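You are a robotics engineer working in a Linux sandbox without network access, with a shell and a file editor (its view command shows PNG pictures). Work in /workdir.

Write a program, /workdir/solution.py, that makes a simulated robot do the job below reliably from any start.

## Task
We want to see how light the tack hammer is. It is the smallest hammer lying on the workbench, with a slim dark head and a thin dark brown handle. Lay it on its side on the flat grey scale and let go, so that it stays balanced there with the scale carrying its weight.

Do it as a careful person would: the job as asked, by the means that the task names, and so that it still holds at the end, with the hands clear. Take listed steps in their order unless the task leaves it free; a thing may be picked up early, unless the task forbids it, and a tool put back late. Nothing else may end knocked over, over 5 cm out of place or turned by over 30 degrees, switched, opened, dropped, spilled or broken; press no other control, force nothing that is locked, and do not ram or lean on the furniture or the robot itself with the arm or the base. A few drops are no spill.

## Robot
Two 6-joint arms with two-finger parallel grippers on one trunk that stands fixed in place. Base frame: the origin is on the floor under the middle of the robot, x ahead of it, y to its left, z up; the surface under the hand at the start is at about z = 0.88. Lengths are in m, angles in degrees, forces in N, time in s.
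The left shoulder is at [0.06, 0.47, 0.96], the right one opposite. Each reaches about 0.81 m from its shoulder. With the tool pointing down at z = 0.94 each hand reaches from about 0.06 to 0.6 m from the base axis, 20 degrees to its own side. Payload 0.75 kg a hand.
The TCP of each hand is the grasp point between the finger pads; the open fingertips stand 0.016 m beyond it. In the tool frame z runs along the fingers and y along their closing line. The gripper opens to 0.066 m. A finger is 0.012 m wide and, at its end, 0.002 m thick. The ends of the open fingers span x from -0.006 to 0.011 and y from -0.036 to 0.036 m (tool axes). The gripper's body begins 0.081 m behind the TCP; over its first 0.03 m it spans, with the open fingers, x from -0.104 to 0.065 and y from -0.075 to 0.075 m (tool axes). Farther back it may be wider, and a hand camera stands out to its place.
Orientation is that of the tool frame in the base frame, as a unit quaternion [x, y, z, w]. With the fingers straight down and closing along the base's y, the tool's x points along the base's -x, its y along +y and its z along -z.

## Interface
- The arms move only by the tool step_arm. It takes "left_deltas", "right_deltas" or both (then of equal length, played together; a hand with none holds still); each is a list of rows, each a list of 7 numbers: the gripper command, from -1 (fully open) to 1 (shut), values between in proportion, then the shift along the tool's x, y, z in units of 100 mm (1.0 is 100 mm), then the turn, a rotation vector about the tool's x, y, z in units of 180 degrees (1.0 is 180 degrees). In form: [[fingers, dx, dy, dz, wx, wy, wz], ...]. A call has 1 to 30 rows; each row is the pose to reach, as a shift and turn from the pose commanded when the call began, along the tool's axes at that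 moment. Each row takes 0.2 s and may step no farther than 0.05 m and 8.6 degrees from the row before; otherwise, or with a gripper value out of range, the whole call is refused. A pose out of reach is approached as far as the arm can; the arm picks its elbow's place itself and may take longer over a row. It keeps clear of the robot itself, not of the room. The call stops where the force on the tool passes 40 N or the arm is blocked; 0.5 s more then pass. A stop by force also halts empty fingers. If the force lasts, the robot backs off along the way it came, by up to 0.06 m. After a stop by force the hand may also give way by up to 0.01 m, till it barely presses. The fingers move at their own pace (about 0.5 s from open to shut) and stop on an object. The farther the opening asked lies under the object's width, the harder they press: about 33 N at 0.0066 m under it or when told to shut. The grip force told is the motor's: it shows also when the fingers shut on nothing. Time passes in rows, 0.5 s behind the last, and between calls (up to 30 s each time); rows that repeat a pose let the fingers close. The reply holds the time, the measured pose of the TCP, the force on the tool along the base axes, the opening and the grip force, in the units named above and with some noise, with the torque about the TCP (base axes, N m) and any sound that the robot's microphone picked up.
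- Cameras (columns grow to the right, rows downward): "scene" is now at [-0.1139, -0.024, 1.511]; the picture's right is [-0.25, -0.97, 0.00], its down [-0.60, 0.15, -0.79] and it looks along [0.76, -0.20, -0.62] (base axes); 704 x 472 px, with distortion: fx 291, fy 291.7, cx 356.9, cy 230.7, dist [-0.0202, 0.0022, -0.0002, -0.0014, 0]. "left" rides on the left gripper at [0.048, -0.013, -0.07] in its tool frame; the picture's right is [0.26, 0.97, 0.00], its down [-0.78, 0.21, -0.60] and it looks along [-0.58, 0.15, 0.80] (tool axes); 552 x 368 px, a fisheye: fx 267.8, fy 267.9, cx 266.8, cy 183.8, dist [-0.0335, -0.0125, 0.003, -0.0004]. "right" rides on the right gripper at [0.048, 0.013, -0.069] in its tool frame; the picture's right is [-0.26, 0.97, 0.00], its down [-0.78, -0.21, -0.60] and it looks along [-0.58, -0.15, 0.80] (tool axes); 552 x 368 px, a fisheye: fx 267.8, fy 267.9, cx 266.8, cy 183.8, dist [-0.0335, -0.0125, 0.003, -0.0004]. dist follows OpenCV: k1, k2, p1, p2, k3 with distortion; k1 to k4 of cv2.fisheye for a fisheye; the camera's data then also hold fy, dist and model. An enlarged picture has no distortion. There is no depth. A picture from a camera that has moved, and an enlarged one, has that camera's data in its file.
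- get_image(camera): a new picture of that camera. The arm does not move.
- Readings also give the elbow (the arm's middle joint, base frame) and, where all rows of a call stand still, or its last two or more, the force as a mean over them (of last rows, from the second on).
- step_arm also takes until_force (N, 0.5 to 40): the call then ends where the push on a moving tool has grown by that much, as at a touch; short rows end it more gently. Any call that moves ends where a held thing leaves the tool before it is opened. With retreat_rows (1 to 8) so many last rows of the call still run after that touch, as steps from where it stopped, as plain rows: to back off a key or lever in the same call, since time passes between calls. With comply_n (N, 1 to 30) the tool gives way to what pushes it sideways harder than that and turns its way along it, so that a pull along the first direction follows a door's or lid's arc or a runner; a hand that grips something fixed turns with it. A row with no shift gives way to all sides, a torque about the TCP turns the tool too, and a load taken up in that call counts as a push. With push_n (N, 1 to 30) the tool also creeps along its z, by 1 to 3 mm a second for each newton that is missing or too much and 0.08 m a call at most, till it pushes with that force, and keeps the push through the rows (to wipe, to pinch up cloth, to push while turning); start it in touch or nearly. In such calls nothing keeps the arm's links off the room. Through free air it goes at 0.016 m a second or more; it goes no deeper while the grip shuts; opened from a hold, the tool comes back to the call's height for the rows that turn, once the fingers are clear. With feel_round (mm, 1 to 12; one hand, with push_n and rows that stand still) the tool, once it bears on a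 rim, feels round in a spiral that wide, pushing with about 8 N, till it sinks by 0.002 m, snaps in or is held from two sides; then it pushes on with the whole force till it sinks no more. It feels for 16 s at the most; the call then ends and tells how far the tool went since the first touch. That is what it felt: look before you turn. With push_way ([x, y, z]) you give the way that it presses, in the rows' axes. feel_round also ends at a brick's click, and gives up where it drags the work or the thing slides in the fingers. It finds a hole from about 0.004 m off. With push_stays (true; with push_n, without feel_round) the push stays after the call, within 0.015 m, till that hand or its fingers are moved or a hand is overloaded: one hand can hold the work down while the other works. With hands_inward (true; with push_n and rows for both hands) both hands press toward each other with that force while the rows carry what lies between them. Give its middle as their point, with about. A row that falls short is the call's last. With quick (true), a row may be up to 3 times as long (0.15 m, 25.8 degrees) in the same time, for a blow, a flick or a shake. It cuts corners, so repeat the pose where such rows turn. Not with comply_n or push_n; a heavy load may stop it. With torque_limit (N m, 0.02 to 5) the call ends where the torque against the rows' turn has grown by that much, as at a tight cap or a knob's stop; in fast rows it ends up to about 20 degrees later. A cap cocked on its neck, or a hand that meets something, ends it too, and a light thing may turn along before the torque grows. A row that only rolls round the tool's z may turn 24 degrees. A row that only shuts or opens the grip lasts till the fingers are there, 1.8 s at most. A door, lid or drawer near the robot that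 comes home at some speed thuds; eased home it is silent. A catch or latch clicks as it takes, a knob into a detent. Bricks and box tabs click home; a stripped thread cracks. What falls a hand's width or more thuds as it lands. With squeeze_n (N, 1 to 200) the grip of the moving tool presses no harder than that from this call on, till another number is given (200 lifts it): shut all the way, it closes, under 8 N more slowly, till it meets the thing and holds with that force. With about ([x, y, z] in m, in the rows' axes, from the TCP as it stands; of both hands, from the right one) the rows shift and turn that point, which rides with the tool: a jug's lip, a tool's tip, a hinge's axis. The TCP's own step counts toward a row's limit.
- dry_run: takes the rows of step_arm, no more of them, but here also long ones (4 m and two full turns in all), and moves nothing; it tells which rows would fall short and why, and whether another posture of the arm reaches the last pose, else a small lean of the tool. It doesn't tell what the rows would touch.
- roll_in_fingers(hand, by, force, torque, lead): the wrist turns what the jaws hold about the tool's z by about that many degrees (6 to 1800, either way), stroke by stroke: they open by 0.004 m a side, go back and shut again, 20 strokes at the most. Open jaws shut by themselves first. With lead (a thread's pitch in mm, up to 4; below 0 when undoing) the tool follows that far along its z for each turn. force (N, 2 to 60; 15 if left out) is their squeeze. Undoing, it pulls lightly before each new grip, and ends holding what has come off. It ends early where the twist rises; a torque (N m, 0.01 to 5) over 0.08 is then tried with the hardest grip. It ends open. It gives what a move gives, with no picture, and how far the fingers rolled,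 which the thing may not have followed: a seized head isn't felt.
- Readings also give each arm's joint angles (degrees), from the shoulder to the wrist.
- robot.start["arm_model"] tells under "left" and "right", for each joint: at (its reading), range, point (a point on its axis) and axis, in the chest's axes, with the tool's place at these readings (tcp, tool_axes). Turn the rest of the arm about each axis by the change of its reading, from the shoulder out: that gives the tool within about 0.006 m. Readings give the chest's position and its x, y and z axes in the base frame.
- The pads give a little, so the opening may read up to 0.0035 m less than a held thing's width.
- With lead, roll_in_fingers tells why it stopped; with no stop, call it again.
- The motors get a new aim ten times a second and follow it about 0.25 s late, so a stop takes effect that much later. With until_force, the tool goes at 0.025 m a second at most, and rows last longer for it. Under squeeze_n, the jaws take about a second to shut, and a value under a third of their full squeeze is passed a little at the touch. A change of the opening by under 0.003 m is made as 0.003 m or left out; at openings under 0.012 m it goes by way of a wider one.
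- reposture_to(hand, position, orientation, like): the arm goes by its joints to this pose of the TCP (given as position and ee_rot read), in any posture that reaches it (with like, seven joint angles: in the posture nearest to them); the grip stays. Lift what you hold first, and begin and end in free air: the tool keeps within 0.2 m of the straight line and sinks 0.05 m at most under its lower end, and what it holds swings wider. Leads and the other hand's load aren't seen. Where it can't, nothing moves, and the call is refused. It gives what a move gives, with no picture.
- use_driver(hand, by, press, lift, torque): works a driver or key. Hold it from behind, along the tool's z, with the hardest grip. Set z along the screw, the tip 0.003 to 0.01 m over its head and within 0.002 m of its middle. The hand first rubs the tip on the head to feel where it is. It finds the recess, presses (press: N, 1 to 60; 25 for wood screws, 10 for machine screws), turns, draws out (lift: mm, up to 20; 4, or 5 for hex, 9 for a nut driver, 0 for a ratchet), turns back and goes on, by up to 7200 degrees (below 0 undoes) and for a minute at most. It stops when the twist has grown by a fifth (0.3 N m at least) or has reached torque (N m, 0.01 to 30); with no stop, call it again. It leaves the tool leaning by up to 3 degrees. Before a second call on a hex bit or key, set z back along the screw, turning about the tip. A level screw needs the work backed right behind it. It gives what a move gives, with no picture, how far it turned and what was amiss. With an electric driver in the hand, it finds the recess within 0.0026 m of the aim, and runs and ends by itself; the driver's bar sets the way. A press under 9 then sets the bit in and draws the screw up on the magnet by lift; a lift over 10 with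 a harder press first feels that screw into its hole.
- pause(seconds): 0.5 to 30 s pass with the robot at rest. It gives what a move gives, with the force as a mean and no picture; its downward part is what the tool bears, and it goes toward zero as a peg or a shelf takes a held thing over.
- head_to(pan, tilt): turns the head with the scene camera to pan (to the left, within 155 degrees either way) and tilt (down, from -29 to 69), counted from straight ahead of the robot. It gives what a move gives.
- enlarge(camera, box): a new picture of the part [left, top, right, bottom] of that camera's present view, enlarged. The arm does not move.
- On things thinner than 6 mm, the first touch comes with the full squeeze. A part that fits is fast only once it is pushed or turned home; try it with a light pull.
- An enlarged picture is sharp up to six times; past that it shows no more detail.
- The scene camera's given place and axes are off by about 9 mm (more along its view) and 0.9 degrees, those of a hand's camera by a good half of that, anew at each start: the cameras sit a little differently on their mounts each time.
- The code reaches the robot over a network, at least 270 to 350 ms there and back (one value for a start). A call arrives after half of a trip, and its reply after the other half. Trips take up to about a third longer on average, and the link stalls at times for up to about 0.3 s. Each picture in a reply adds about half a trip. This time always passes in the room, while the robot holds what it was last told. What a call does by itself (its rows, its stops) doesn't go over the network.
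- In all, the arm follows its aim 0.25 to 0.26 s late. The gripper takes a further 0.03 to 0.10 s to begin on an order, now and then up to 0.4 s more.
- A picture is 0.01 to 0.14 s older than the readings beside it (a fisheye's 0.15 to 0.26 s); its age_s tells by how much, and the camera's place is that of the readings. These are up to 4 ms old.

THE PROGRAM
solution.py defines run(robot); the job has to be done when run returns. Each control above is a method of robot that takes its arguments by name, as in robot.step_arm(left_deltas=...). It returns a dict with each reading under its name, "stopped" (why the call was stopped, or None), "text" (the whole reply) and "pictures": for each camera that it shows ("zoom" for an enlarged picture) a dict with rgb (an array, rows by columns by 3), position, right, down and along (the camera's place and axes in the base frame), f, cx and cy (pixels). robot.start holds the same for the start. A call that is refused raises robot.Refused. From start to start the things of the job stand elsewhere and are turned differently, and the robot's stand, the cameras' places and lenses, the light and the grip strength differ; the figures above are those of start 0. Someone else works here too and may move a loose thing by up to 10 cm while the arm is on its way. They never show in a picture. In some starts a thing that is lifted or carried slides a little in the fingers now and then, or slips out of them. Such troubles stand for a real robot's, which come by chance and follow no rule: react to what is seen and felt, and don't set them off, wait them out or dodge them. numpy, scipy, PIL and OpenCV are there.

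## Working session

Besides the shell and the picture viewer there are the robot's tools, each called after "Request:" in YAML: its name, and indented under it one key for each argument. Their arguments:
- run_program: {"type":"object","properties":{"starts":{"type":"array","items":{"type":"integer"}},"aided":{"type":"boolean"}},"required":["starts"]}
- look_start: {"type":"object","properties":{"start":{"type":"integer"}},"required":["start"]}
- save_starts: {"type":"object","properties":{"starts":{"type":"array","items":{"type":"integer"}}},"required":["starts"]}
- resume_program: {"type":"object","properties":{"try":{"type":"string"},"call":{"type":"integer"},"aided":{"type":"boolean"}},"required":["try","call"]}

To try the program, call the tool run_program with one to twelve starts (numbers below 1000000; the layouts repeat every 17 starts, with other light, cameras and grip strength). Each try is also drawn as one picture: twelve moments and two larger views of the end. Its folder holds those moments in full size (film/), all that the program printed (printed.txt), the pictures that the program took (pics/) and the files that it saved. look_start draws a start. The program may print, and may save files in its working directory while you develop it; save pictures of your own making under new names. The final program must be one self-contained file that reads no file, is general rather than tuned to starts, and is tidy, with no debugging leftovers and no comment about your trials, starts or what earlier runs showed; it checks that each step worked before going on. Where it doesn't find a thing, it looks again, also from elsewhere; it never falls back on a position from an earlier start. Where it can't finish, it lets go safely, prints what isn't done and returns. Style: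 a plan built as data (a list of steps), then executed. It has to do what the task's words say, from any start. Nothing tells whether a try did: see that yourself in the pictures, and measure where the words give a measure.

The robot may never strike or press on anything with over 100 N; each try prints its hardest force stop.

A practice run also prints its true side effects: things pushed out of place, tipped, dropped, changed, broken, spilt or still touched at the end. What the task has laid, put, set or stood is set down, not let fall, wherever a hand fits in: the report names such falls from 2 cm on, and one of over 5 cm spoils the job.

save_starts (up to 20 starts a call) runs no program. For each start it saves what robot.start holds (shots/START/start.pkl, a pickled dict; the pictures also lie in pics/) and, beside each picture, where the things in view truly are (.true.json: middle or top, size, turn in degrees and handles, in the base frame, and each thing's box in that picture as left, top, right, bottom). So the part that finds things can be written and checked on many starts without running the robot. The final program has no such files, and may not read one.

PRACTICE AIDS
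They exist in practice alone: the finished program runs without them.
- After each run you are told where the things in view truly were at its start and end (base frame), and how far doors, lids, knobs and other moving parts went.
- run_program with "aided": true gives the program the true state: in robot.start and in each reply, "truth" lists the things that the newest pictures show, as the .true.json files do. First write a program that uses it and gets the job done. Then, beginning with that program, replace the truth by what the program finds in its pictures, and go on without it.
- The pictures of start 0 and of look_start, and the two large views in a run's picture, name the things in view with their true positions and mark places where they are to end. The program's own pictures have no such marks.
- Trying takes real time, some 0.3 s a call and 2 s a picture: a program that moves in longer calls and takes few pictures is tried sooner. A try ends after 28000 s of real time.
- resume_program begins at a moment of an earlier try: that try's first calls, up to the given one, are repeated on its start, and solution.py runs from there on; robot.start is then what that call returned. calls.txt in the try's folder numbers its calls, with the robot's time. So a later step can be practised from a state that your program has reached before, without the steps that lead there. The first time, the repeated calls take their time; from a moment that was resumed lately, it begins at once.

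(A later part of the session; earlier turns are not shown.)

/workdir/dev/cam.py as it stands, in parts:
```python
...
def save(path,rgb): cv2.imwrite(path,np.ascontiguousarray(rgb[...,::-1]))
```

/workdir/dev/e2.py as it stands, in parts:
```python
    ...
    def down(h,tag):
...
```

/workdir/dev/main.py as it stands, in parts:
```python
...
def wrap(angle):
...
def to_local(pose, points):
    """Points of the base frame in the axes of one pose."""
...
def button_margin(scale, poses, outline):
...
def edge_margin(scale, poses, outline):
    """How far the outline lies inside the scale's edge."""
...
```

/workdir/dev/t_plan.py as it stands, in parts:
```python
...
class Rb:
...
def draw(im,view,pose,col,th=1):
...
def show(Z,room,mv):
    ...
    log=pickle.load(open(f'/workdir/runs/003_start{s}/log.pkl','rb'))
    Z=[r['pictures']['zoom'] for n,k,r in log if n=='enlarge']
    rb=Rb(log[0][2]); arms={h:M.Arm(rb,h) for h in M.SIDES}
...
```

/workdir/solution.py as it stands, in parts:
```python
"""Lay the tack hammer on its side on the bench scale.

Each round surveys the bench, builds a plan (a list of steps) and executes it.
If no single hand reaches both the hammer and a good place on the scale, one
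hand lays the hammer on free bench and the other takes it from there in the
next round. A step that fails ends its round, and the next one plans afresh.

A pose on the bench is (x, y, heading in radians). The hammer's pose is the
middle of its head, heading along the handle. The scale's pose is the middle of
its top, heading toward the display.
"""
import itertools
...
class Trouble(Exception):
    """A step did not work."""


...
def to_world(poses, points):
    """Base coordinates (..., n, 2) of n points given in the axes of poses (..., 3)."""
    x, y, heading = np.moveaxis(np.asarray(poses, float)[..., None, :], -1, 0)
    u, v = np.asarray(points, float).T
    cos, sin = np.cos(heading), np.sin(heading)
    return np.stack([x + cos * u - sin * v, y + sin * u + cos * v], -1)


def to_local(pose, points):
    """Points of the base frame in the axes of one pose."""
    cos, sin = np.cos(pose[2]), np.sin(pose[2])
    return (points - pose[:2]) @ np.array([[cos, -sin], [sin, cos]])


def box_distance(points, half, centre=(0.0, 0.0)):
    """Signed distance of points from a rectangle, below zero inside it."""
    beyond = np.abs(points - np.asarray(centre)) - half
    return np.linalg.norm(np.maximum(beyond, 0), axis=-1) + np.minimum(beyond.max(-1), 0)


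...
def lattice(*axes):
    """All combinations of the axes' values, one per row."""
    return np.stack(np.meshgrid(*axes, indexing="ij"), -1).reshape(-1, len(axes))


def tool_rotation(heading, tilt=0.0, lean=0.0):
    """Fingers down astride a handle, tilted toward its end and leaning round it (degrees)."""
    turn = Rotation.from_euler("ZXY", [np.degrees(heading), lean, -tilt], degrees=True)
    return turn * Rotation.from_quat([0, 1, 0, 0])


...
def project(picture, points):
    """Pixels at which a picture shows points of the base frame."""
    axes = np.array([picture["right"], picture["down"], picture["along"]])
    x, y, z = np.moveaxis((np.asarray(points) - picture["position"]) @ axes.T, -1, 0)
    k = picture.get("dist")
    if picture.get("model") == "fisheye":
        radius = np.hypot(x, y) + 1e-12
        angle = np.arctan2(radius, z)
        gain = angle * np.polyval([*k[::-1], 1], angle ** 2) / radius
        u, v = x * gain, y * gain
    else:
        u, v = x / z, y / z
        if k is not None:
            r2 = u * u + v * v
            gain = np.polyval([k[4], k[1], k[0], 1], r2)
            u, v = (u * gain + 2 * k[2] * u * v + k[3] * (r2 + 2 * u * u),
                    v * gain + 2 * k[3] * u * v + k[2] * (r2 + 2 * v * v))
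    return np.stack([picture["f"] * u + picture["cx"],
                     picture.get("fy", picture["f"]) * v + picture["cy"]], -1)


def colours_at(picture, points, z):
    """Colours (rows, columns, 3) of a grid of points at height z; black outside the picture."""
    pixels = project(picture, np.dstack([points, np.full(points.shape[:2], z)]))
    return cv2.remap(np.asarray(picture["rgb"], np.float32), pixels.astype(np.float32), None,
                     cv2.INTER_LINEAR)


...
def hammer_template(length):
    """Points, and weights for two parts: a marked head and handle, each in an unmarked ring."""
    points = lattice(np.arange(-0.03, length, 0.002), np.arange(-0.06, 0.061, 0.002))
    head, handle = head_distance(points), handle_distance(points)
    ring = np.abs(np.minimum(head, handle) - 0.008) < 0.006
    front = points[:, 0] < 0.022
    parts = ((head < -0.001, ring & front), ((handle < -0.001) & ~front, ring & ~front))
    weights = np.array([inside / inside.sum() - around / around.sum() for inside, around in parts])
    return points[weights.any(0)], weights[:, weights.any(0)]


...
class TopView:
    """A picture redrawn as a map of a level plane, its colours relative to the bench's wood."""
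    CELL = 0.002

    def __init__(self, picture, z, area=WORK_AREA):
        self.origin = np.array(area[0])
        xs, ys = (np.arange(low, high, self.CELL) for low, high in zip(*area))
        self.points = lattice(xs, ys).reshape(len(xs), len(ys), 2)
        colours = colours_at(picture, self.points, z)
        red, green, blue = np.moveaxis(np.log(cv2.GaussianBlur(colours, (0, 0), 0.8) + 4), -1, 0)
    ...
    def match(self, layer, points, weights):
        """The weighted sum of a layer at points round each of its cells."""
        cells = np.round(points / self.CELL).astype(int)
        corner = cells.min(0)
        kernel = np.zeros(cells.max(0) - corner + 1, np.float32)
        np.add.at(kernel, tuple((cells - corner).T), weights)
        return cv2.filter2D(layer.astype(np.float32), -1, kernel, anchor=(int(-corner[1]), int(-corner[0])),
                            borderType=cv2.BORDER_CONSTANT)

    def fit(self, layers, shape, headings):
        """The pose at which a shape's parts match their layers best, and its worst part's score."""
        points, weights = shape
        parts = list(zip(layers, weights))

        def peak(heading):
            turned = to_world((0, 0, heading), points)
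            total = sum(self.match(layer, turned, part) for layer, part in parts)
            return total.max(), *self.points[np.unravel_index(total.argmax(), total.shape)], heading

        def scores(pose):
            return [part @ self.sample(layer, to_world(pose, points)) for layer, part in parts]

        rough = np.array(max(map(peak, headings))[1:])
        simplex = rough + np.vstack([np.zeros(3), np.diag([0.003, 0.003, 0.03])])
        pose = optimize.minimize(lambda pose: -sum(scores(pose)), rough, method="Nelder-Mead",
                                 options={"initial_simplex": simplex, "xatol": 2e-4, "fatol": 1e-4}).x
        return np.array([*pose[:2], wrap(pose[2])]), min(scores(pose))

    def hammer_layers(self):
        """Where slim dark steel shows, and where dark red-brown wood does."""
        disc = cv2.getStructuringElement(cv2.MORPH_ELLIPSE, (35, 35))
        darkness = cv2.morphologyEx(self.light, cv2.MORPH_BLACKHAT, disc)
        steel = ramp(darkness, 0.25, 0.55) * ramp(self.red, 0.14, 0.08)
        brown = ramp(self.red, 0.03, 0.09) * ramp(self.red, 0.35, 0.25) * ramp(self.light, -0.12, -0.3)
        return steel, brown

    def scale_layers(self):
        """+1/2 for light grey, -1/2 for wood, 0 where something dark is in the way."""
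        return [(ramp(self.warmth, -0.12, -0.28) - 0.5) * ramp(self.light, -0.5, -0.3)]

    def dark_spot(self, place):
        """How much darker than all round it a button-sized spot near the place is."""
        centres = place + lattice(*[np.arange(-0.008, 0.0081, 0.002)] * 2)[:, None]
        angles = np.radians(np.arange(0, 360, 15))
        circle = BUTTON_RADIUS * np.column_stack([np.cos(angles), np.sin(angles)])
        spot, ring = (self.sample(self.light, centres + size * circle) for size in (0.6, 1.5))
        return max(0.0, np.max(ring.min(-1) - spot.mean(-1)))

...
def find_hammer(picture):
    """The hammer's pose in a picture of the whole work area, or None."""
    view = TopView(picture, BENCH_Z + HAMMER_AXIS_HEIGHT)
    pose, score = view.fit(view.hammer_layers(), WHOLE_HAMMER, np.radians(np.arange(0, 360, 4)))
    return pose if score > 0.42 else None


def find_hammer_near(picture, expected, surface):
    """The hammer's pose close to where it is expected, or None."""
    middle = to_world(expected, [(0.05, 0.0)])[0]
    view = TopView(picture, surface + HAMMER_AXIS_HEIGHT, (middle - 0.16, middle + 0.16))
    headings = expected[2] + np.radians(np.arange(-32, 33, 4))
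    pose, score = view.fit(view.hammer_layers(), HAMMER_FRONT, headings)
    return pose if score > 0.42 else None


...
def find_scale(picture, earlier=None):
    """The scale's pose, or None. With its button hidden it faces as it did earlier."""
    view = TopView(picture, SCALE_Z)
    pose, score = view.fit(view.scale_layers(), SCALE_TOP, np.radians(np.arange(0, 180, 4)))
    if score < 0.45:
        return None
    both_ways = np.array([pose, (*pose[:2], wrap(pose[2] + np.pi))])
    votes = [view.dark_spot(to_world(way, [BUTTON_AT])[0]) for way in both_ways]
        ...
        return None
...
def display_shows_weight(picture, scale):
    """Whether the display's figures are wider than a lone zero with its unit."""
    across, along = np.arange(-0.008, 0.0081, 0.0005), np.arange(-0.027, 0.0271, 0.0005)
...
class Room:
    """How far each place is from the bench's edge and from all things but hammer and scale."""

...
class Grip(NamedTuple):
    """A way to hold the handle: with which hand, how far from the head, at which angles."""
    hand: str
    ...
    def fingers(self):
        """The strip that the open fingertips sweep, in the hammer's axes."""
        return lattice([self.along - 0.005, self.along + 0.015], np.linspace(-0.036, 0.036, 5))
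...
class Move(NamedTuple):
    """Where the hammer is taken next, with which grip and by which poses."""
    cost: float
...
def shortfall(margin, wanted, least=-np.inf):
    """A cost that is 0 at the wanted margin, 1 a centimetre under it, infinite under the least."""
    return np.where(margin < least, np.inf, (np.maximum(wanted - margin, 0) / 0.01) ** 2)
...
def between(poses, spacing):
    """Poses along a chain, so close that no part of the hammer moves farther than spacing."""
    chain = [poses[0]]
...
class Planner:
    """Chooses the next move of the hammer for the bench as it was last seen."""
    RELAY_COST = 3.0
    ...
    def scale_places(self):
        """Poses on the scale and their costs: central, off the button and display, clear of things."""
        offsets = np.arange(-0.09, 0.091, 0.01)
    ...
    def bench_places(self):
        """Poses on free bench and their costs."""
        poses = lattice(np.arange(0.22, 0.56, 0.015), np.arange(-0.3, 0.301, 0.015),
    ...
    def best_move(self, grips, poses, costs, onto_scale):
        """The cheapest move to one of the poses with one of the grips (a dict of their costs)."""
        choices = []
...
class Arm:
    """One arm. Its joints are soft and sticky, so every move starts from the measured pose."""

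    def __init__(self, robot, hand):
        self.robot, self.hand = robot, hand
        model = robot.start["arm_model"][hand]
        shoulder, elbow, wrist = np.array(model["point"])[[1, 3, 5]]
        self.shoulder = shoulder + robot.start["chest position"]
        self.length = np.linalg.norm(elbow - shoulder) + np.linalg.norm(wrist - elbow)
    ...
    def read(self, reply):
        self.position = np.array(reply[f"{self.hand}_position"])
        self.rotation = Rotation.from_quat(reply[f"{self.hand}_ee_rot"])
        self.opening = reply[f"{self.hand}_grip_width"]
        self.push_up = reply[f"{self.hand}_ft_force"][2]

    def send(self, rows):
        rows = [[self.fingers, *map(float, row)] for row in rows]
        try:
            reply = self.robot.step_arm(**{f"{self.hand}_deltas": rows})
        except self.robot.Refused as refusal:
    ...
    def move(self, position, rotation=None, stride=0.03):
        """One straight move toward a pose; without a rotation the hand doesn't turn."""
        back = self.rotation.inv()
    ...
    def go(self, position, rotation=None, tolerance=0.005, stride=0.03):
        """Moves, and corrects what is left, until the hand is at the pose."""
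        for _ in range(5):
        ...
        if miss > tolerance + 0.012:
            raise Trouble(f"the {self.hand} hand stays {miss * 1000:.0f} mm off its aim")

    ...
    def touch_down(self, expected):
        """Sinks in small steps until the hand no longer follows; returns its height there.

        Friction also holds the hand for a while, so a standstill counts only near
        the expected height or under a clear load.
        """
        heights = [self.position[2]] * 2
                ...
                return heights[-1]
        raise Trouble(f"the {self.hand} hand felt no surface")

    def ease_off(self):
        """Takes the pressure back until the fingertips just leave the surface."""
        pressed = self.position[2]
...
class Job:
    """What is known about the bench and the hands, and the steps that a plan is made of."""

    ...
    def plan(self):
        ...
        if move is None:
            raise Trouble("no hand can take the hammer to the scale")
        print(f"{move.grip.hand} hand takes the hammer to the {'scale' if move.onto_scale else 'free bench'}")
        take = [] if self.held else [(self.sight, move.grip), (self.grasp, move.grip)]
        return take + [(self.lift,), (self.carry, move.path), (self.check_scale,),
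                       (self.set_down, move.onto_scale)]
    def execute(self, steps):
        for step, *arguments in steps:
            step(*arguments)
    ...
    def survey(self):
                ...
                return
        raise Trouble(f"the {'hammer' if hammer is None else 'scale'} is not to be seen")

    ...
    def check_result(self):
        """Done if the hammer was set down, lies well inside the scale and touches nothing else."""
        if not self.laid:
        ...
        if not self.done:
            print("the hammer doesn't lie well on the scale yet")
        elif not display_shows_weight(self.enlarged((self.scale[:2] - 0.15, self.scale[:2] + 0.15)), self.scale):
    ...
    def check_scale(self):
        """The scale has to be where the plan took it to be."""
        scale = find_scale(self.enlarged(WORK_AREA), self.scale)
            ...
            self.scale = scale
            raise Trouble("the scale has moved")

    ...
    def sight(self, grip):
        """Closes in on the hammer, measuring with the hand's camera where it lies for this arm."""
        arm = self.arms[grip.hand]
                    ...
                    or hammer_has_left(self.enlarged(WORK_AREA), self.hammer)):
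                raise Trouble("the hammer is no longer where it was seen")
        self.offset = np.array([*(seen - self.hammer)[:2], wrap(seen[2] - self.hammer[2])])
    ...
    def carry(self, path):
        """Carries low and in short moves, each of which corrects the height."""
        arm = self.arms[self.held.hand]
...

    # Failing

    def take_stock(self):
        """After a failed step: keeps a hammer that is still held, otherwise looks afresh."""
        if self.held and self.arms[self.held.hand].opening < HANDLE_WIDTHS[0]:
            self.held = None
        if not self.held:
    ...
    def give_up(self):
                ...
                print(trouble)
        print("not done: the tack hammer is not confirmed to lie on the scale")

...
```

```bash
cd /workdir; python dev/trace.py 005_start112 - 85 150; cat runs/005_start112/printed.txt | head -20
```

```text
70 86 l n13 cmd[-54.3 417.2  83.4] got[-57.4 421.9  83.1] p[ 277  425 1080] e[ 0 -2  0] F[ 5 -1 -4] w50.2  
== survey [] off [ 1.7  6.6 -3.9] tz 0.8987
== check_result [] off [ 1.7  6.6 -3.9] tz 0.8987
== sight [('right', 0.04, 20, 0)] off [ 1.7  6.6 -3.9] tz 0.8987
74 91 r n3 cmd[0.0 0.0 0.0] got[-0.1  0.0  0.1] p[ 280 -420 1080] e[0 1 0] F[2 0 0] w66.1  
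75 95 r n15 cmd[ 38.4 417.9 -90.8] got[ 37.8 414.7 -93.7] p[318  -6 986] e[ -1   0 -20] F[ -7 -19  -5] w66.1  
79 98 r n2 cmd[ 28.5   7.6 -38.9] got[ 26.3   8.0 -36.0] p[345   4 950] e[ -1   0 -20] F[ -5 -12   0] w66.1  
== grasp [('right', 0.04, 20, 0)] off [-3.4  4.1  1.2] tz 0.8987
83 103 r n4 cmd[ 45.4  -2.6 -11.0] got[ 46.2  -3.2 -12.4] p[391   1 937] e[  0   0 -20] F[-12 -19  -1] w66.1  
84 104 r n1 cmd[ -1.1   0.1 -12.7] got[ 1.1  0.8 -9.1] p[392   2 928] e[  0   0 -20] F[2 3 5] w66.1  
85 105 r n1 cmd[-0.0  0.0 -3.0] got[ 0.3  0.9 -2.1] p[393   3 926] e[  0   0 -20] F[2 3 6] w66.1  
86 106 r n1 cmd[-0.0 -0.0 -3.0] got[-0.3 -0.1 -4.5] p[392   2 921] e[  0   0 -20] F[-1 -1  4] w66.1  
87 107 r n1 cmd[-0.0  0.0 -3.0] got[ 0.2  0.7 -2.7] p[393   3 918] e[  0   0 -20] F[2 2 5] w66.1  
88 108 r n1 cmd[-0.0 -0.0 -3.0] got[-0.1 -0.6 -3.1] p[392   3 915] e[  0   0 -20] F[1 4 6] w66.1  
89 109 r n1 cmd[ 0.0 -0.0 -3.0] got[ 0.3  0.5 -2.6] p[393   3 913] e[  0   0 -20] F[1 3 6] w66.1  
90 110 r n1 cmd[-0.0 -0.0 -3.0] got[-0.4  0.0 -2.1] p[392   3 910] e[  0   0 -20] F[1 3 6] w66.1  
91 111 r n1 cmd[-0.0 -0.0 -3.0] got[ 0.0 -0.3 -3.6] p[392   3 907] e[  0   0 -20] F[2 2 6] w66.1  
92 112 r n1 cmd[-0.0 -0.0 -3.0] got[ 0.2  0.3 -2.5] p[393   3 904] e[  0   0 -20] F[2 2 5] w66.1  
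93 113 r n1 cmd[-0.0  0.0 -3.0] got[-0.1 -0.3 -4.0] p[392   3 900] e[  0   0 -20] F[-1 -2  4] w66.1  
94 114 r n1 cmd[-0.0 -0.0 -3.0] got[ 0.3  0.6 -1.8] p[393   3 899] e[  0   0 -20] F[2 4 8] w66.1  
95 115 r n1 cmd[ 0.0 -0.0 -3.0] got[-0.1  0.1 -0.1] p[393   4 898] e[  0   0 -21] F[ 5 11 13] w66.1  
96 116 r n1 cmd[-0.0 -0.0 -3.0] got[ 0.0  0.0 -0.1] p[393   4 898] e[  0   0 -21] F[ 5 12 17] w66.1  
97 117 r n1 cmd[-0.0 -0.0  6.0] got[-0.1  0.0  0.1] p[393   4 898] e[  0   0 -21] F[-5 -5  5] w66.1  
98 119 r n3 cmd[0.0 0.0 0.0] got[ 0.6 -1.6 -0.3] p[393   2 898] e[  0   0 -21] F[ 4  9 11] w17.1  
== lift [] off [-3.4  4.1  1.2] tz 0.8984
99 121 r n5 cmd[ 0.0 -0.0 40.2] got[-1.9 -1.8 18.9] p[391   0 917] e[  0  -1 -20] F[ -6 -10  -8] w17.1  
100 122 r n3 cmd[ 1.9  1.8 21.3] got[ 1.4  3.0 23.9] p[393   3 941] e[  0  -1 -20] F[ -7 -13  -8] w17.1  
== carry [] off [-3.4  4.1  1.2] tz 0.8984
101 124 r n2 cmd[ 10.8 -27.1   2.4] got[ 10.8 -25.6  -8.0] p[404 -22 933] e[  2  -1 -19] F[15 24 -1] w17.1  
102 125 r n3 cmd[ 13.4 -26.5  10.4] got[ 12.8 -26.9  10.8] p[416 -49 944] e[  5   0 -20] F[14 21  0] w17.1  
103 126 r n2 cmd[ 13.8 -24.6  -0.4] got[ 14.6 -24.3  -0.7] p[431 -74 943] e[  6   0 -20] F[14 19 -1] w17.1  
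104 128 r n2 cmd[ 12.4 -25.3   0.3] got[ 12.8 -25.2   0.3] p[444 -99 943] e[  9   0 -20] F[12 15 -2] w17.1  
105 129 r n3 cmd[ -9.2 -35.4  -0.0] got[ -8.8 -34.6   2.5] p[ 435 -134  946] e[  9   0 -20] F[14 15 -2] w17.1  
106 130 r n3 cmd[ -9.2 -36.2  -2.5] got[ -9.7 -36.1  -2.7] p[ 425 -170  943] e[  8   1 -20] F[12 12 -3] w17.1  
107 132 r n3 cmd[ -8.3 -35.5   0.2] got[ -8.4 -35.2   2.1] p[ 417 -205  945] e[  9   0 -20] F[13 13 -2] w17.1  
108 133 r n1 cmd[ 0.1 -0.3 -1.9] got[ 0.9 -0.9  2.6] p[ 418 -206  948] e[  9   0 -21] F[-3 -3 -3] w0.0 STOP 
== clear_view [] off [-3.4  4.1  1.2] tz 0.8984
109 135 r n3 cmd[0.0 0.0 0.0] got[ 0.1 -0.1  0.0] p[ 418 -206  948] e[  9   0 -21] F[2 3 2] w49.8  
110 136 r n1 cmd[0.0 0.0 9.1] got[-1.4 -0.7  0.8] p[ 416 -206  949] e[  9   0 -20] F[-2 -3 -6] w49.8  
111 137 r n1 cmd[-0.0 -0.0  8.3] got[-0.4 -0.4  3.3] p[ 416 -207  952] e[  9   0 -19] F[ 0  1 -8] w49.8  
112 139 r n3 cmd[-57.1  -8.7  43.2] got[-53.6  -4.9  48.9] p[ 362 -212 1001] e[  9   0 -20] F[10  9  0] w49.8  
113 141 r n7 cmd[ -82.4 -208.2   79.1] got[ -84.1 -210.4   79.7] p[ 278 -422 1081] e[0 0 0] F[ 3  1 -7] w49.8  
== survey [] off [-3.4  4.1  1.2] tz 0.8984
== check_result [] off [-3.4  4.1  1.2] tz 0.8984
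== sight [('right', 0.04, 20, 0)] off [-3.4  4.1  1.2] tz 0.8984
117 148 r n3 cmd[0.0 0.0 0.0] got[ 0.1 -0.2  1.0] p[ 278 -424 1082] e[0 0 0] F[-1 -1 -2] w65.7  
118 150 r n8 cmd[ 69.7 198.8 -75.7] got[ 66.7 195.0 -70.1] p[ 345 -229 1012] e[  9   0 -20] F[-8 -7 -3] w65.7  
left hand takes the hammer to the free bench
right hand takes the hammer to the scale
the right arm was stopped: stopped in row 1 (right hand): the held thing left the tool; the commanded pose is now the measured one
right hand takes the hammer to the scale
done: the tack hammer lies on the scale
```

```bash
cd /workdir; cat > dev/t_touch.py <<'EOF'
import sys,pickle,glob; sys.path.insert(0,'/workdir/dev')
import numpy as np
from scipy.spatial.transform import Rotation as R
def segs(path):
    log=pickle.load(open(path,'rb')); last=dict(log[0][2]); out=[]
    for n,k,r in log[1:]:
        if n=='step': out.append((k,[])); continue
        if n=='step_arm':
            h='left' if 'left_deltas' in k else 'right'; rows=np.array(k[h+'_deltas']); rot=R.from_quat(last[h+'_ee_rot'])
            p=np.array(r[h+'_position']); w=p-0.2*R.from_quat(r[h+'_ee_rot']).apply([0,0,1])-(0.06,0.47 if h=='left' else -0.47,0.96)
            out[-1][1].append(dict(h=h,cmd=rot.apply(rows[-1,1:4])*100,p=p*1000,got=(p-last[h+'_position'])*1000,F=np.array(r[h+'_ft_force']),spare=606-1000*np.linalg.norm(w),w=r[h+'_grip_width']))
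        last.update(r)
    return out
if __name__=='__main__':
  for path in sorted(sum((glob.glob(f'/workdir/runs/{p}_start*/log.pkl') for p in sys.argv[1:]),[])):
    S=segs(path)
    for i,(k,c) in enumerate(S):
        if k['name']=='carry' and c: zs=[x['p'][2]-k['table_z']*1000 for x in c]; fm=max(np.linalg.norm(x['F']) for x in c)
        if k['name']!='set_down' or not c: continue
        exp=k['table_z']*1000+(18 if k['args'] and k['args'][0] else 0)
        dn=[x for x in c if x['cmd'][2]<-1]; up=[x for x in c if x['cmd'][2]>1]
        print(path[14:-8],c[0]['h'][0],f"sp{c[0]['spare']:3.0f} carry {min(zs):.0f}-{max(zs):.0f} F{fm:.0f} touch{dn[-1]['p'][2]-exp:+3.0f} rel{c[-1]['p'][2]-dn[-1]['p'][2]:+.0f} dz",' '.join(f"{-x['got'][2]:.1f}" for x in dn[-6:]),'Fz',' '.join(f"{x['F'][2]:.0f}" for x in dn[-6:]),'up',' '.join(f"{x['F'][2]:.0f}" for x in up),'shift',np.linalg.norm(c[-1]['got'][:2]).round(1))
EOF
python dev/t_touch.py 004 005
```

```text
004_start100 l sp 31 carry 43-56 F29 touch -1 rel+2 dz 3.3 3.1 2.5 1.7 1.0 0.3 Fz 4 5 3 6 7 7 up -0 -1 -2 -3 -5 shift 0.0
004_start101 l sp 65 carry 44-58 F25 touch -0 rel+3 dz 2.6 3.7 4.0 3.0 0.5 -0.0 Fz 6 5 4 6 11 15 up 7 1 -2 -5 -6 -6 shift 0.7
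004_start101 r sp254 carry 24-48 F27 touch -2 rel+5 dz 2.8 2.7 3.3 2.1 1.0 0.2 Fz 6 6 4 7 11 17 up 10 0 -2 -4 -6 -8 -10 -12 shift 1.0
004_start103 l sp 55 carry 45-53 F28 touch+10 rel+1 dz 1.5 1.1 1.1 2.8 0.8 0.3 Fz 4 4 5 6 8 11 up 4 0 -2 -3 -5 shift 0.1
004_start104 l sp 48 carry 44-53 F27 touch -2 rel+3 dz 4.5 1.6 2.3 2.5 0.6 0.4 Fz 2 4 5 5 6 6 up 3 0 -1 -4 -3 -6 -5 -7 -6 shift 0.3
004_start105 l sp 56 carry 44-59 F28 touch -0 rel+1 dz 3.3 2.9 3.1 3.0 1.2 0.1 Fz 4 5 4 5 11 13 up 8 3 -1 -2 -4 -7 -8 shift 0.1
004_start105 r sp261 carry 40-47 F25 touch +1 rel+1 dz 3.2 2.8 2.5 2.5 -0.1 0.2 Fz 6 5 5 7 11 17 up 9 3 -1 -3 -6 -8 -11 shift 0.9
005_start102 l sp 50 carry 44-60 F25 touch -1 rel+4 dz 2.6 3.4 3.5 0.9 1.2 0.1 Fz 4 4 4 6 10 16 up 5 -1 -2 -4 -4 shift 1.0
005_start102 r sp239 carry 38-47 F29 touch -0 rel+5 dz 3.5 2.2 1.7 1.9 -0.0 -0.0 Fz 5 5 8 9 12 16 up 11 3 -1 -3 -5 -7 -8 -11 -13 -14 shift 1.3
005_start106 l sp 77 carry 45-55 F25 touch +2 rel+2 dz 2.3 3.3 2.7 2.6 0.8 0.1 Fz 4 5 4 5 7 11 up 7 3 -1 -2 -4 -5 -7 shift 0.4
005_start106 r sp223 carry 29-47 F30 touch +1 rel+2 dz 3.3 2.3 3.9 2.8 0.1 1.4 Fz 6 5 4 5 8 10 up 4 -1 -2 -4 -6 -8 -10 -11 shift 0.5
005_start107 l sp 32 carry 42-53 F28 touch +5 rel+2 dz 3.7 0.1 2.8 2.0 0.1 -0.0 Fz 3 4 4 3 8 11 up 6 0 -2 -3 -5 -5 shift 0.4
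005_start108 l sp  5 carry 11-60 F37 touch -9 rel+0 dz 1.3 Fz -0 up  shift 0.5
005_start108 l sp  5 carry 19-71 F38 touch -9 rel+2 dz 2.4 0.5 2.0 2.7 1.3 -0.1 Fz 4 2 5 6 7 9 up -0 -5 -7 shift 0.4
005_start109 l sp 45 carry 43-60 F30 touch +2 rel+5 dz 1.5 2.0 0.1 1.7 -0.0 0.1 Fz 5 5 6 8 9 13 up 6 3 1 -0 -3 -3 -5 -6 shift 0.7
005_start110 l sp 57 carry 44-53 F26 touch -2 rel+1 dz 2.8 0.2 2.2 1.9 0.1 0.1 Fz 5 6 7 10 12 16 up 9 5 1 0 -3 -4 shift 0.2
005_start111 l sp 49 carry 44-62 F26 touch -2 rel+1 dz 3.1 5.1 1.8 2.1 0.9 -0.2 Fz 5 4 4 7 9 11 up 6 0 -2 -5 -6 shift 0.0
005_start112 l sp 64 carry 44-64 F28 touch -1 rel+2 dz 2.1 2.3 3.5 1.9 0.4 0.1 Fz 4 5 5 7 7 11 up 7 1 1 -1 -1 -4 -5 -7 shift 0.5
005_start112 r sp185 carry 45-57 F17 touch +3 rel+1 dz 2.7 2.8 2.4 1.5 1.0 0.2 Fz 5 4 5 7 8 13 up 8 2 -2 -3 -5 -6 -9 shift 0.5
005_start113 l sp 65 carry 33-56 F26 touch -0 rel+4 dz 2.3 3.2 2.3 1.4 0.2 0.1 Fz 5 4 4 8 13 14 up 6 3 -0 -2 -3 -4 shift 0.6
005_start113 r sp 52 carry 36-59 F32 touch +3 rel+3 dz 4.1 2.6 2.0 3.6 0.7 0.3 Fz 4 5 5 6 6 6 up 2 -0 -3 -4 -6 -6 shift 0.8
005_start114 l sp 35 carry 42-62 F27 touch -1 rel+3 dz 1.1 3.2 3.6 1.4 0.2 0.1 Fz 4 4 5 6 7 15 up 2 0 0 -4 -4 shift 0.3
005_start114 r sp204 carry 25-48 F31 touch -0 rel+3 dz 2.9 3.4 2.7 2.4 0.7 -0.0 Fz 6 6 5 8 16 20 up 11 4 0 -4 -6 -7 shift 0.8
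005_start115 l sp 51 carry 44-60 F27 touch -2 rel+4 dz 2.4 2.4 3.3 1.9 1.0 0.4 Fz 5 4 5 6 7 8 up 3 2 -0 -2 -3 -6 -7 -7 shift 0.7
005_start116 l sp 31 carry 44-61 F31 touch +8 rel+5 dz 8.1 0.9 6.2 2.1 0.4 0.3 Fz 3 4 2 2 2 4 up -6 -4 -7 -8 shift 0.7
```

View /workdir/runs/005_start112/film.png

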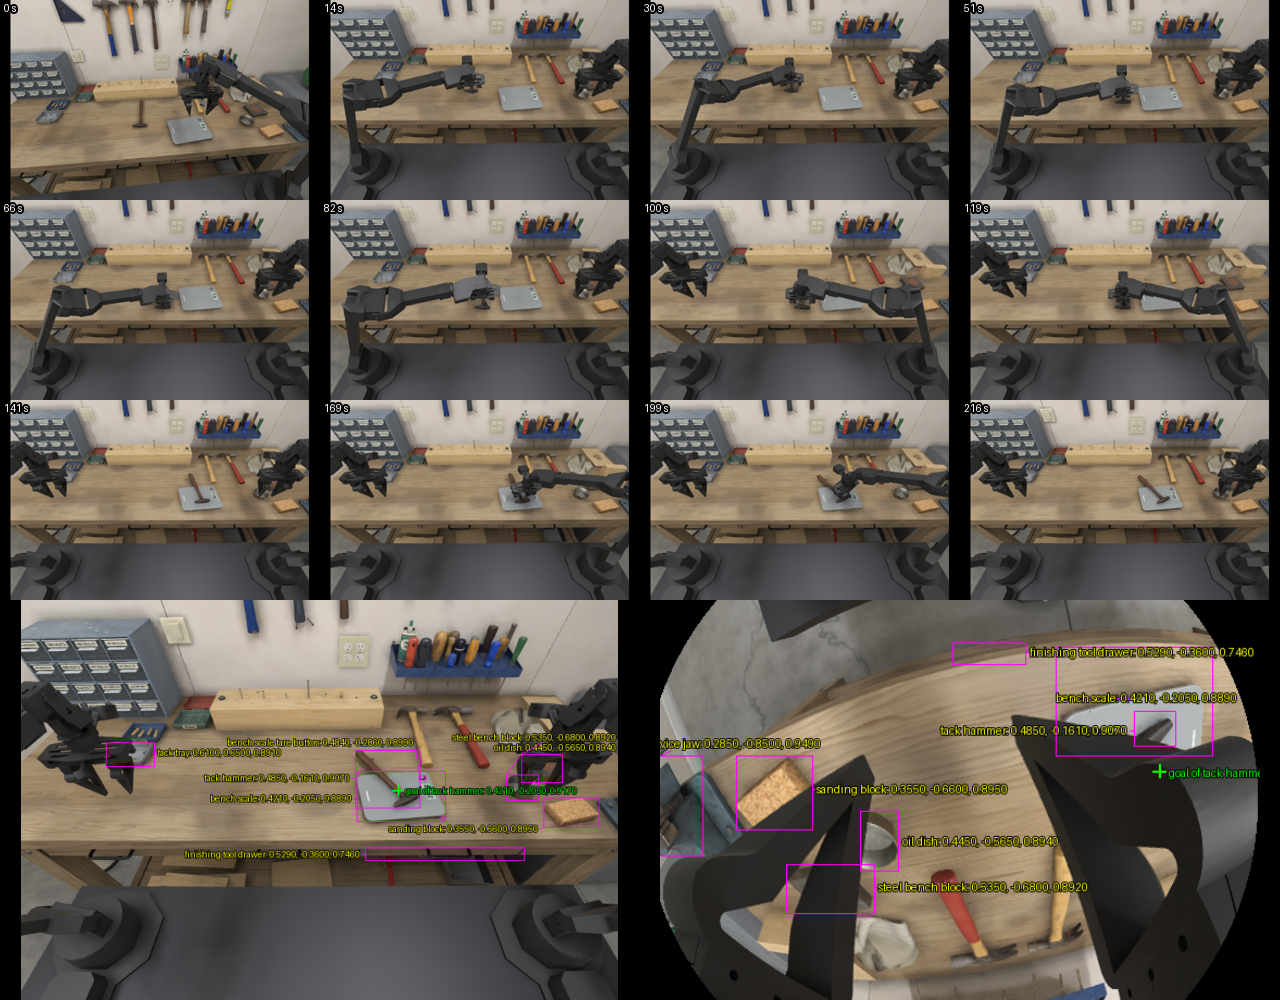

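```bash
cd /workdir; cat > dev/t_place.py <<'EOF'
import sys,pickle,glob; sys.path.insert(0,'/workdir/dev')
import numpy as np, cv2, main as M
from multiprocessing import Pool
cv2.setNumThreads(1)
np.set_printoptions(precision=1, suppress=True, linewidth=200, floatmode='fixed')
def one(path):
    log=pickle.load(open(path,'rb')); st=[k for n,k,r in log if n=='step']
    car=[k for k in st if k['name']=='carry']
    if not car: return path
    goal=car[-1]['args'][0][-1]; res=[k for k in st if k['name']=='check_result']; h=res[-1]['hammer']; s=res[-1]['scale']; s0=res[0]['scale']
    e=np.r_[M.to_local(goal,h[:2])*1000,np.degrees(M.wrap(h[2]-goal[2]))]
    ds=np.r_[(s-s0)[:2]*1000,np.degrees(M.wrap(s[2]-s0[2]))]
    g=[k for k in st if k['name']=='grasp'][-1]['args'][0]
    return f"{path[14:-8]} {g} err{e} scale moved{ds} margins head {M.edge_margin(s,h,M.HEAD_OUTLINE)*1000:.0f} middle {M.edge_margin(s,h,[(0.111,0)])*1000:.0f} button {M.button_margin(s,h,M.OUTLINE)*1000:.0f}"
if __name__=='__main__':
    for p in sorted(sum((glob.glob(f'/workdir/runs/{p}_start*/log.pkl') for p in sys.argv[1:]),[])): print(one(p))
EOF
python dev/t_place.py 004 005
```

```text
004_start100 ('left', 0.035, 30, 0) err[ 1.2  1.5 -0.8] scale moved[-0.2  0.3  0.2] margins head 33 middle 35 button 48
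004_start101 ('right', 0.035, 25, 0) err[-6.1  7.2  2.0] scale moved[ 0.1  0.0 -0.0] margins head 17 middle 24 button 36
/workdir/runs/004_start102/log.pkl
004_start103 ('left', 0.035, 30, 0) err[ 10.3 -16.3  -4.3] scale moved[-0.0 -0.2  0.1] margins head 42 middle 2 button 59
004_start104 ('left', 0.035, 35, 0) err[-9.5 -3.7 -4.1] scale moved[-0.1  0.4  0.1] margins head 22 middle 23 button 57
004_start105 ('right', 0.035, 20, 0) err[-1.0  4.3  1.9] scale moved[-0.4 -0.0  0.1] margins head 24 middle 18 button 39
005_start102 ('right', 0.04, 30, 0) err[-11.1  -0.1   0.9] scale moved[-0.6  0.1  0.6] margins head 19 middle 35 button 85
005_start106 ('right', 0.04, 35, 0) err[1.0 7.4 1.9] scale moved[ 0.1  0.0 -0.0] margins head 23 middle 18 button 36
005_start107 ('left', 0.04, 35, 0) err[-4.8 -9.2 -0.8] scale moved[-0.1 -0.2 -0.1] margins head 12 middle 40 button 39
005_start108 ('left', 0.04, 35, 0) err[ 6.6  3.6 -2.7] scale moved[-0.1  0.4  0.6] margins head 25 middle 20 button 55
005_start109 ('left', 0.04, 35, 0) err[-5.8  8.8 -2.6] scale moved[-0.3  0.2  0.3] margins head 26 middle 15 button 73
005_start110 ('left', 0.04, 20, 0) err[ 6.2 -3.4 -1.8] scale moved[-0.0  0.1  0.0] margins head 40 middle 8 button 60
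005_start111 ('left', 0.04, 20, 0) err[-1.8 -4.7 -1.5] scale moved[-0.1  0.0 -0.0] margins head 26 middle 17 button 55
005_start112 ('right', 0.04, 20, 0) err[-1.0 -2.1 -0.1] scale moved[-0.1  0.7  0.3] margins head 27 middle 14 button 59
005_start113 ('right', 0.04, 30, 0) err[ 3.2 -1.1  1.7] scale moved[ 0.0  0.1 -0.1] margins head 34 middle 11 button 45
005_start114 ('right', 0.04, 20, 0) err[-3.9  1.2 -2.5] scale moved[-0.3  0.1  0.0] margins head 27 middle 18 button 61
005_start115 ('left', 0.04, 35, 0) err[ 0.5 -5.8 -0.0] scale moved[-0.0  0.1  0.0] margins head 31 middle 14 button 50
005_start116 ('left', 0.04, 30, 0) err[ 2.5  5.3 -1.3] scale moved[-0.1 -0.0 -0.0] margins head 30 middle 13 button 59
```

```bash
cd /workdir; cp dev/main.py dev/main_v1.py; cat > dev/main.py <<'EOF'
"""Lay the tack hammer on its side on the bench scale.

Each round builds a plan (a list of steps) from what is known and executes it:
survey the bench, take the hammer, or lay it down. If the hand that takes the
hammer reaches no good place on the scale, it lays the hammer on free bench for
the other hand. A step that fails ends its round, and the next one plans afresh.

A pose on the bench is (x, y, heading in radians). The hammer's pose is the
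middle of its head, heading along the handle. The scale's pose is the middle of
its top, heading toward the display.
"""
import itertools
from typing import NamedTuple

import cv2
import numpy as np
from scipy import ndimage, optimize
from scipy.spatial.transform import Rotation

# The things, in metres and in their own axes.
BENCH_Z = 0.88
SCALE_HEIGHT = 0.018
SCALE_Z = BENCH_Z + SCALE_HEIGHT
SCALE_HALF = (0.11, 0.085)
DISPLAY_AT, DISPLAY_HALF = (0.083, 0.0), (0.013, 0.031)
BUTTON_AT, BUTTON_RADIUS = (0.086, 0.055), 0.011
HEAD_HALF = (0.011, 0.0425)
HANDLE_END = 0.233
HANDLE_WIDTHS = (0.012, 0.029)
HAMMER_AXIS_HEIGHT = 0.01
HAMMER_MIDDLE = [(0.111, 0.0)]
HEAD_OUTLINE = np.array([(u, v) for u in (-0.011, 0.011) for v in np.linspace(-0.0425, 0.0425, 5)])
HANDLE_OUTLINE = np.array([(u, v) for u in np.linspace(0.03, HANDLE_END, 12) for v in (-0.012, 0.012)])
OUTLINE = np.vstack([HEAD_OUTLINE, HANDLE_OUTLINE])

# The robot and its ways.
SIDES = {"left": 1, "right": -1}
WORK_AREA = ((0.14, -0.48), (0.84, 0.44))
PARKS = ((0.28, 0.42, 1.08), (0.26, 0.56, 1.12))
HEAD_AIMS = ((0, 48), (20, 40), (-20, 54))
FULL_OPENING = 0.066
RELEASE_OPENING = 0.05
TIP_HEIGHT = 0.019
LOOK_OFFSETS = ((0.04, 0.0, -0.11), (0.025, 0.0, -0.06))
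CARRY_HEIGHT = 0.045
TOUCH_STEP = 0.003
MAX_ROUNDS = 45
MAX_TROUBLES = 10


class Trouble(Exception):
    """A step did not work."""


# ---------------------------------------------------------------- geometry

def wrap(angle):
    return (angle + np.pi) % (2 * np.pi) - np.pi


def to_world(poses, points):
    """Base coordinates (..., n, 2) of n points given in the axes of poses (..., 3)."""
    x, y, heading = np.moveaxis(np.asarray(poses, float)[..., None, :], -1, 0)
    u, v = np.asarray(points, float).T
    cos, sin = np.cos(heading), np.sin(heading)
    return np.stack([x + cos * u - sin * v, y + sin * u + cos * v], -1)


def to_local(pose, points):
    """Points of the base frame in the axes of one pose."""
    cos, sin = np.cos(pose[2]), np.sin(pose[2])
    return (points - pose[:2]) @ np.array([[cos, -sin], [sin, cos]])


def lattice(*axes):
    """All combinations of the axes' values, one per row."""
    return np.stack(np.meshgrid(*axes, indexing="ij"), -1).reshape(-1, len(axes))


def box_distance(points, half, centre=(0.0, 0.0)):
    """Signed distance of points from a rectangle, below zero inside it."""
    beyond = np.abs(points - np.asarray(centre)) - half
    return np.linalg.norm(np.maximum(beyond, 0), axis=-1) + np.minimum(beyond.max(-1), 0)


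def head_distance(points):
    return box_distance(points, HEAD_HALF)


def handle_distance(points):
    half_width = np.interp(points[..., 0], (0.03, 0.15), (0.0085, 0.0125))
    return np.maximum(np.abs(points[..., 1]) - half_width,
                      np.abs(points[..., 0] - HANDLE_END / 2) - HANDLE_END / 2)


def scale_distance(points):
    corner = 0.018
    return box_distance(points, np.subtract(SCALE_HALF, corner)) - corner


def button_margin(scale, poses, outline):
    """How far an outline at these poses lies from the tare button."""
    points = to_local(scale, to_world(poses, outline))
    return np.linalg.norm(points - BUTTON_AT, axis=-1).min(-1) - BUTTON_RADIUS


def margin_inside(scale, poses, outline):
    """How far all of an outline at these poses lies inside the scale's edge."""
    return -scale_distance(to_local(scale, to_world(poses, outline))).max(-1)


def margin_outside(scale, poses, outline):
    """How far all of an outline at these poses lies outside the scale's edge."""
    return scale_distance(to_local(scale, to_world(poses, outline))).min(-1)


def surfaces_under(scale, hammer, outline):
    """The heights, lowest first, at which a part of the hammer may find its support."""
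    gap = margin_outside(scale, hammer, outline)
    return np.array([BENCH_Z, SCALE_Z])[[gap > -0.012, gap < 0.012]]


def between(poses, spacing):
    """Poses along a chain, so close that no part of the hammer moves farther than spacing."""
    chain = [poses[0]]
    for start, end in zip(poses[:-1], poses[1:]):
        travel = np.linalg.norm(end[:2] - start[:2]) + HANDLE_END * abs(end[2] - start[2])
        chain.extend(np.linspace(start, end, int(travel / spacing) + 2)[1:])
    return np.array(chain)


def tool_rotation(heading, tilt=0.0, lean=0.0):
    """Fingers down astride a handle, tilted toward its end and leaning round it (degrees)."""
    turn = Rotation.from_euler("ZXY", [np.degrees(heading), lean, -tilt], degrees=True)
    return turn * Rotation.from_quat([0, 1, 0, 0])


# ------------------------------------------------------------------ seeing

def project(picture, points):
    """Pixels at which a picture shows points of the base frame."""
    axes = np.array([picture["right"], picture["down"], picture["along"]])
    x, y, z = np.moveaxis((np.asarray(points) - picture["position"]) @ axes.T, -1, 0)
    k = picture.get("dist")
    if picture.get("model") == "fisheye":
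        radius = np.hypot(x, y) + 1e-12
        angle = np.arctan2(radius, z)
        gain = angle * np.polyval([*k[::-1], 1], angle ** 2) / radius
        u, v = x * gain, y * gain
    else:
        u, v = x / z, y / z
        if k is not None:
            r2 = u * u + v * v
            gain = np.polyval([k[4], k[1], k[0], 1], r2)
            u, v = (u * gain + 2 * k[2] * u * v + k[3] * (r2 + 2 * u * u),
                    v * gain + 2 * k[3] * u * v + k[2] * (r2 + 2 * v * v))
    return np.stack([picture["f"] * u + picture["cx"],
                     picture.get("fy", picture["f"]) * v + picture["cy"]], -1)


def colours_at(picture, points, z):
    """Colours (rows, columns, 3) of a grid of points at height z; black outside the picture."""
    pixels = project(picture, np.dstack([points, np.full(points.shape[:2], z)]))
    return cv2.remap(np.asarray(picture["rgb"], np.float32), pixels.astype(np.float32), None,
                     cv2.INTER_LINEAR)


def ramp(values, zero_at, one_at):
    return np.clip((values - zero_at) / (one_at - zero_at), 0, 1)


def hammer_template(length):
    """Points, and weights for two parts: a marked head and handle, each in an unmarked ring."""
    points = lattice(np.arange(-0.03, length, 0.002), np.arange(-0.06, 0.061, 0.002))
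    head, handle = head_distance(points), handle_distance(points)
    ring = np.abs(np.minimum(head, handle) - 0.008) < 0.006
    front = points[:, 0] < 0.022
    parts = ((head < -0.001, ring & front), ((handle < -0.001) & ~front, ring & ~front))
    weights = np.array([inside / inside.sum() - around / around.sum() for inside, around in parts])
    return points[weights.any(0)], weights[:, weights.any(0)]


def scale_template():
    """Points, and weights for a marked top with a soft edge that forgives a little error in size."""
    points = lattice(np.arange(-0.14, 0.141, 0.002), np.arange(-0.116, 0.117, 0.002))
    depth = -scale_distance(points) / 0.01
    edge = depth * np.exp(-depth ** 2 / 2)
    inner, outer, top = np.maximum(edge, 0), np.minimum(edge, 0), depth > 0
    return points, np.array([inner / inner.sum() - outer / outer.sum() + 0.5 * top / top.sum()]) / 1.25


WHOLE_HAMMER = hammer_template(0.26)
HAMMER_FRONT = hammer_template(0.14)
SCALE_TOP = scale_template()
GOOD_FIT = 0.43


class TopView:
    """A picture redrawn as a map of a level plane, its colours relative to the bench's wood."""
    CELL = 0.002

    def __init__(self, picture, z, area=WORK_AREA):
        self.origin = np.array(area[0])
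        xs, ys = (np.arange(low, high, self.CELL) for low, high in zip(*area))
        self.points = lattice(xs, ys).reshape(len(xs), len(ys), 2)
        colours = colours_at(picture, self.points, z)
        red, green, blue = np.moveaxis(np.log(cv2.GaussianBlur(colours, (0, 0), 0.8) + 4), -1, 0)
        wood = green >= np.percentile(green, 90) - 0.7
        wood &= red - blue >= np.percentile((red - blue)[wood], 75) - 0.2
        self.light, self.red, self.warmth, self.yellow = (
            feature - np.median(feature[wood])
            for feature in (green, red - green, red - blue, 2 * green - red - blue))

    def sample(self, layer, points):
        cells = np.moveaxis((points - self.origin) / self.CELL, -1, 0)
        return ndimage.map_coordinates(layer, cells, order=1)

    def match(self, layer, points, weights):
        """The weighted sum of a layer at points round each of its cells."""
        cells = np.round(points / self.CELL).astype(int)
        corner = cells.min(0)
        kernel = np.zeros(cells.max(0) - corner + 1, np.float32)
        np.add.at(kernel, tuple((cells - corner).T), weights)
        return cv2.filter2D(layer.astype(np.float32), -1, kernel, anchor=(int(-corner[1]), int(-corner[0])),
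                            borderType=cv2.BORDER_CONSTANT)

    def fit(self, layers, template, headings):
        """The pose at which a template's parts match their layers best, and its worst part's score."""
        points, weights = template
        parts = list(zip(layers, weights))

        def peak(heading):
            turned = to_world((0, 0, heading), points)
            total = sum(self.match(layer, turned, part) for layer, part in parts)
            return total.max(), *self.points[np.unravel_index(total.argmax(), total.shape)], heading

        def scores(pose):
            return [part @ self.sample(layer, to_world(pose, points)) for layer, part in parts]

        rough = np.array(max(map(peak, headings))[1:])
        simplex = rough + np.vstack([np.zeros(3), np.diag([0.003, 0.003, 0.03])])
        best = optimize.minimize(lambda pose: -sum(scores(pose)), rough, method="Nelder-Mead",
                                 options={"initial_simplex": simplex, "xatol": 2e-4, "fatol": 1e-4}).x
        return np.array([*best[:2], wrap(best[2])]), min(scores(best))

    def hammer_layers(self):
        """Where slim dark steel shows, and where dark red-brown wood does."""
        disc = cv2.getStructuringElement(cv2.MORPH_ELLIPSE, (35, 35))
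        darkness = cv2.morphologyEx(self.light, cv2.MORPH_BLACKHAT, disc)
        steel = ramp(darkness, 0.25, 0.55) * ramp(self.red, 0.14, 0.08)
        brown = ramp(self.red, 0.03, 0.09) * ramp(self.red, 0.35, 0.25) * ramp(self.light, -0.12, -0.3)
        return steel, brown

    def scale_layers(self):
        """+1/2 for light grey, -1/2 for wood, 0 where something dark is in the way."""
        return [(ramp(self.warmth, -0.12, -0.28) - 0.5) * ramp(self.light, -0.5, -0.3)]

    def dark_spot(self, place):
        """How much darker than all round it a button-sized spot near the place is."""
        centres = place + lattice(*[np.arange(-0.008, 0.0081, 0.002)] * 2)[:, None]
        angles = np.radians(np.arange(0, 360, 15))
        circle = BUTTON_RADIUS * np.column_stack([np.cos(angles), np.sin(angles)])
        spot, ring = (self.sample(self.light, centres + size * circle) for size in (0.6, 1.5))
        return max(0.0, np.max(ring.min(-1) - spot.mean(-1)))

    def bare_bench(self, smoothing):
        light, red, warmth, yellow = (cv2.GaussianBlur(layer, (0, 0), smoothing)
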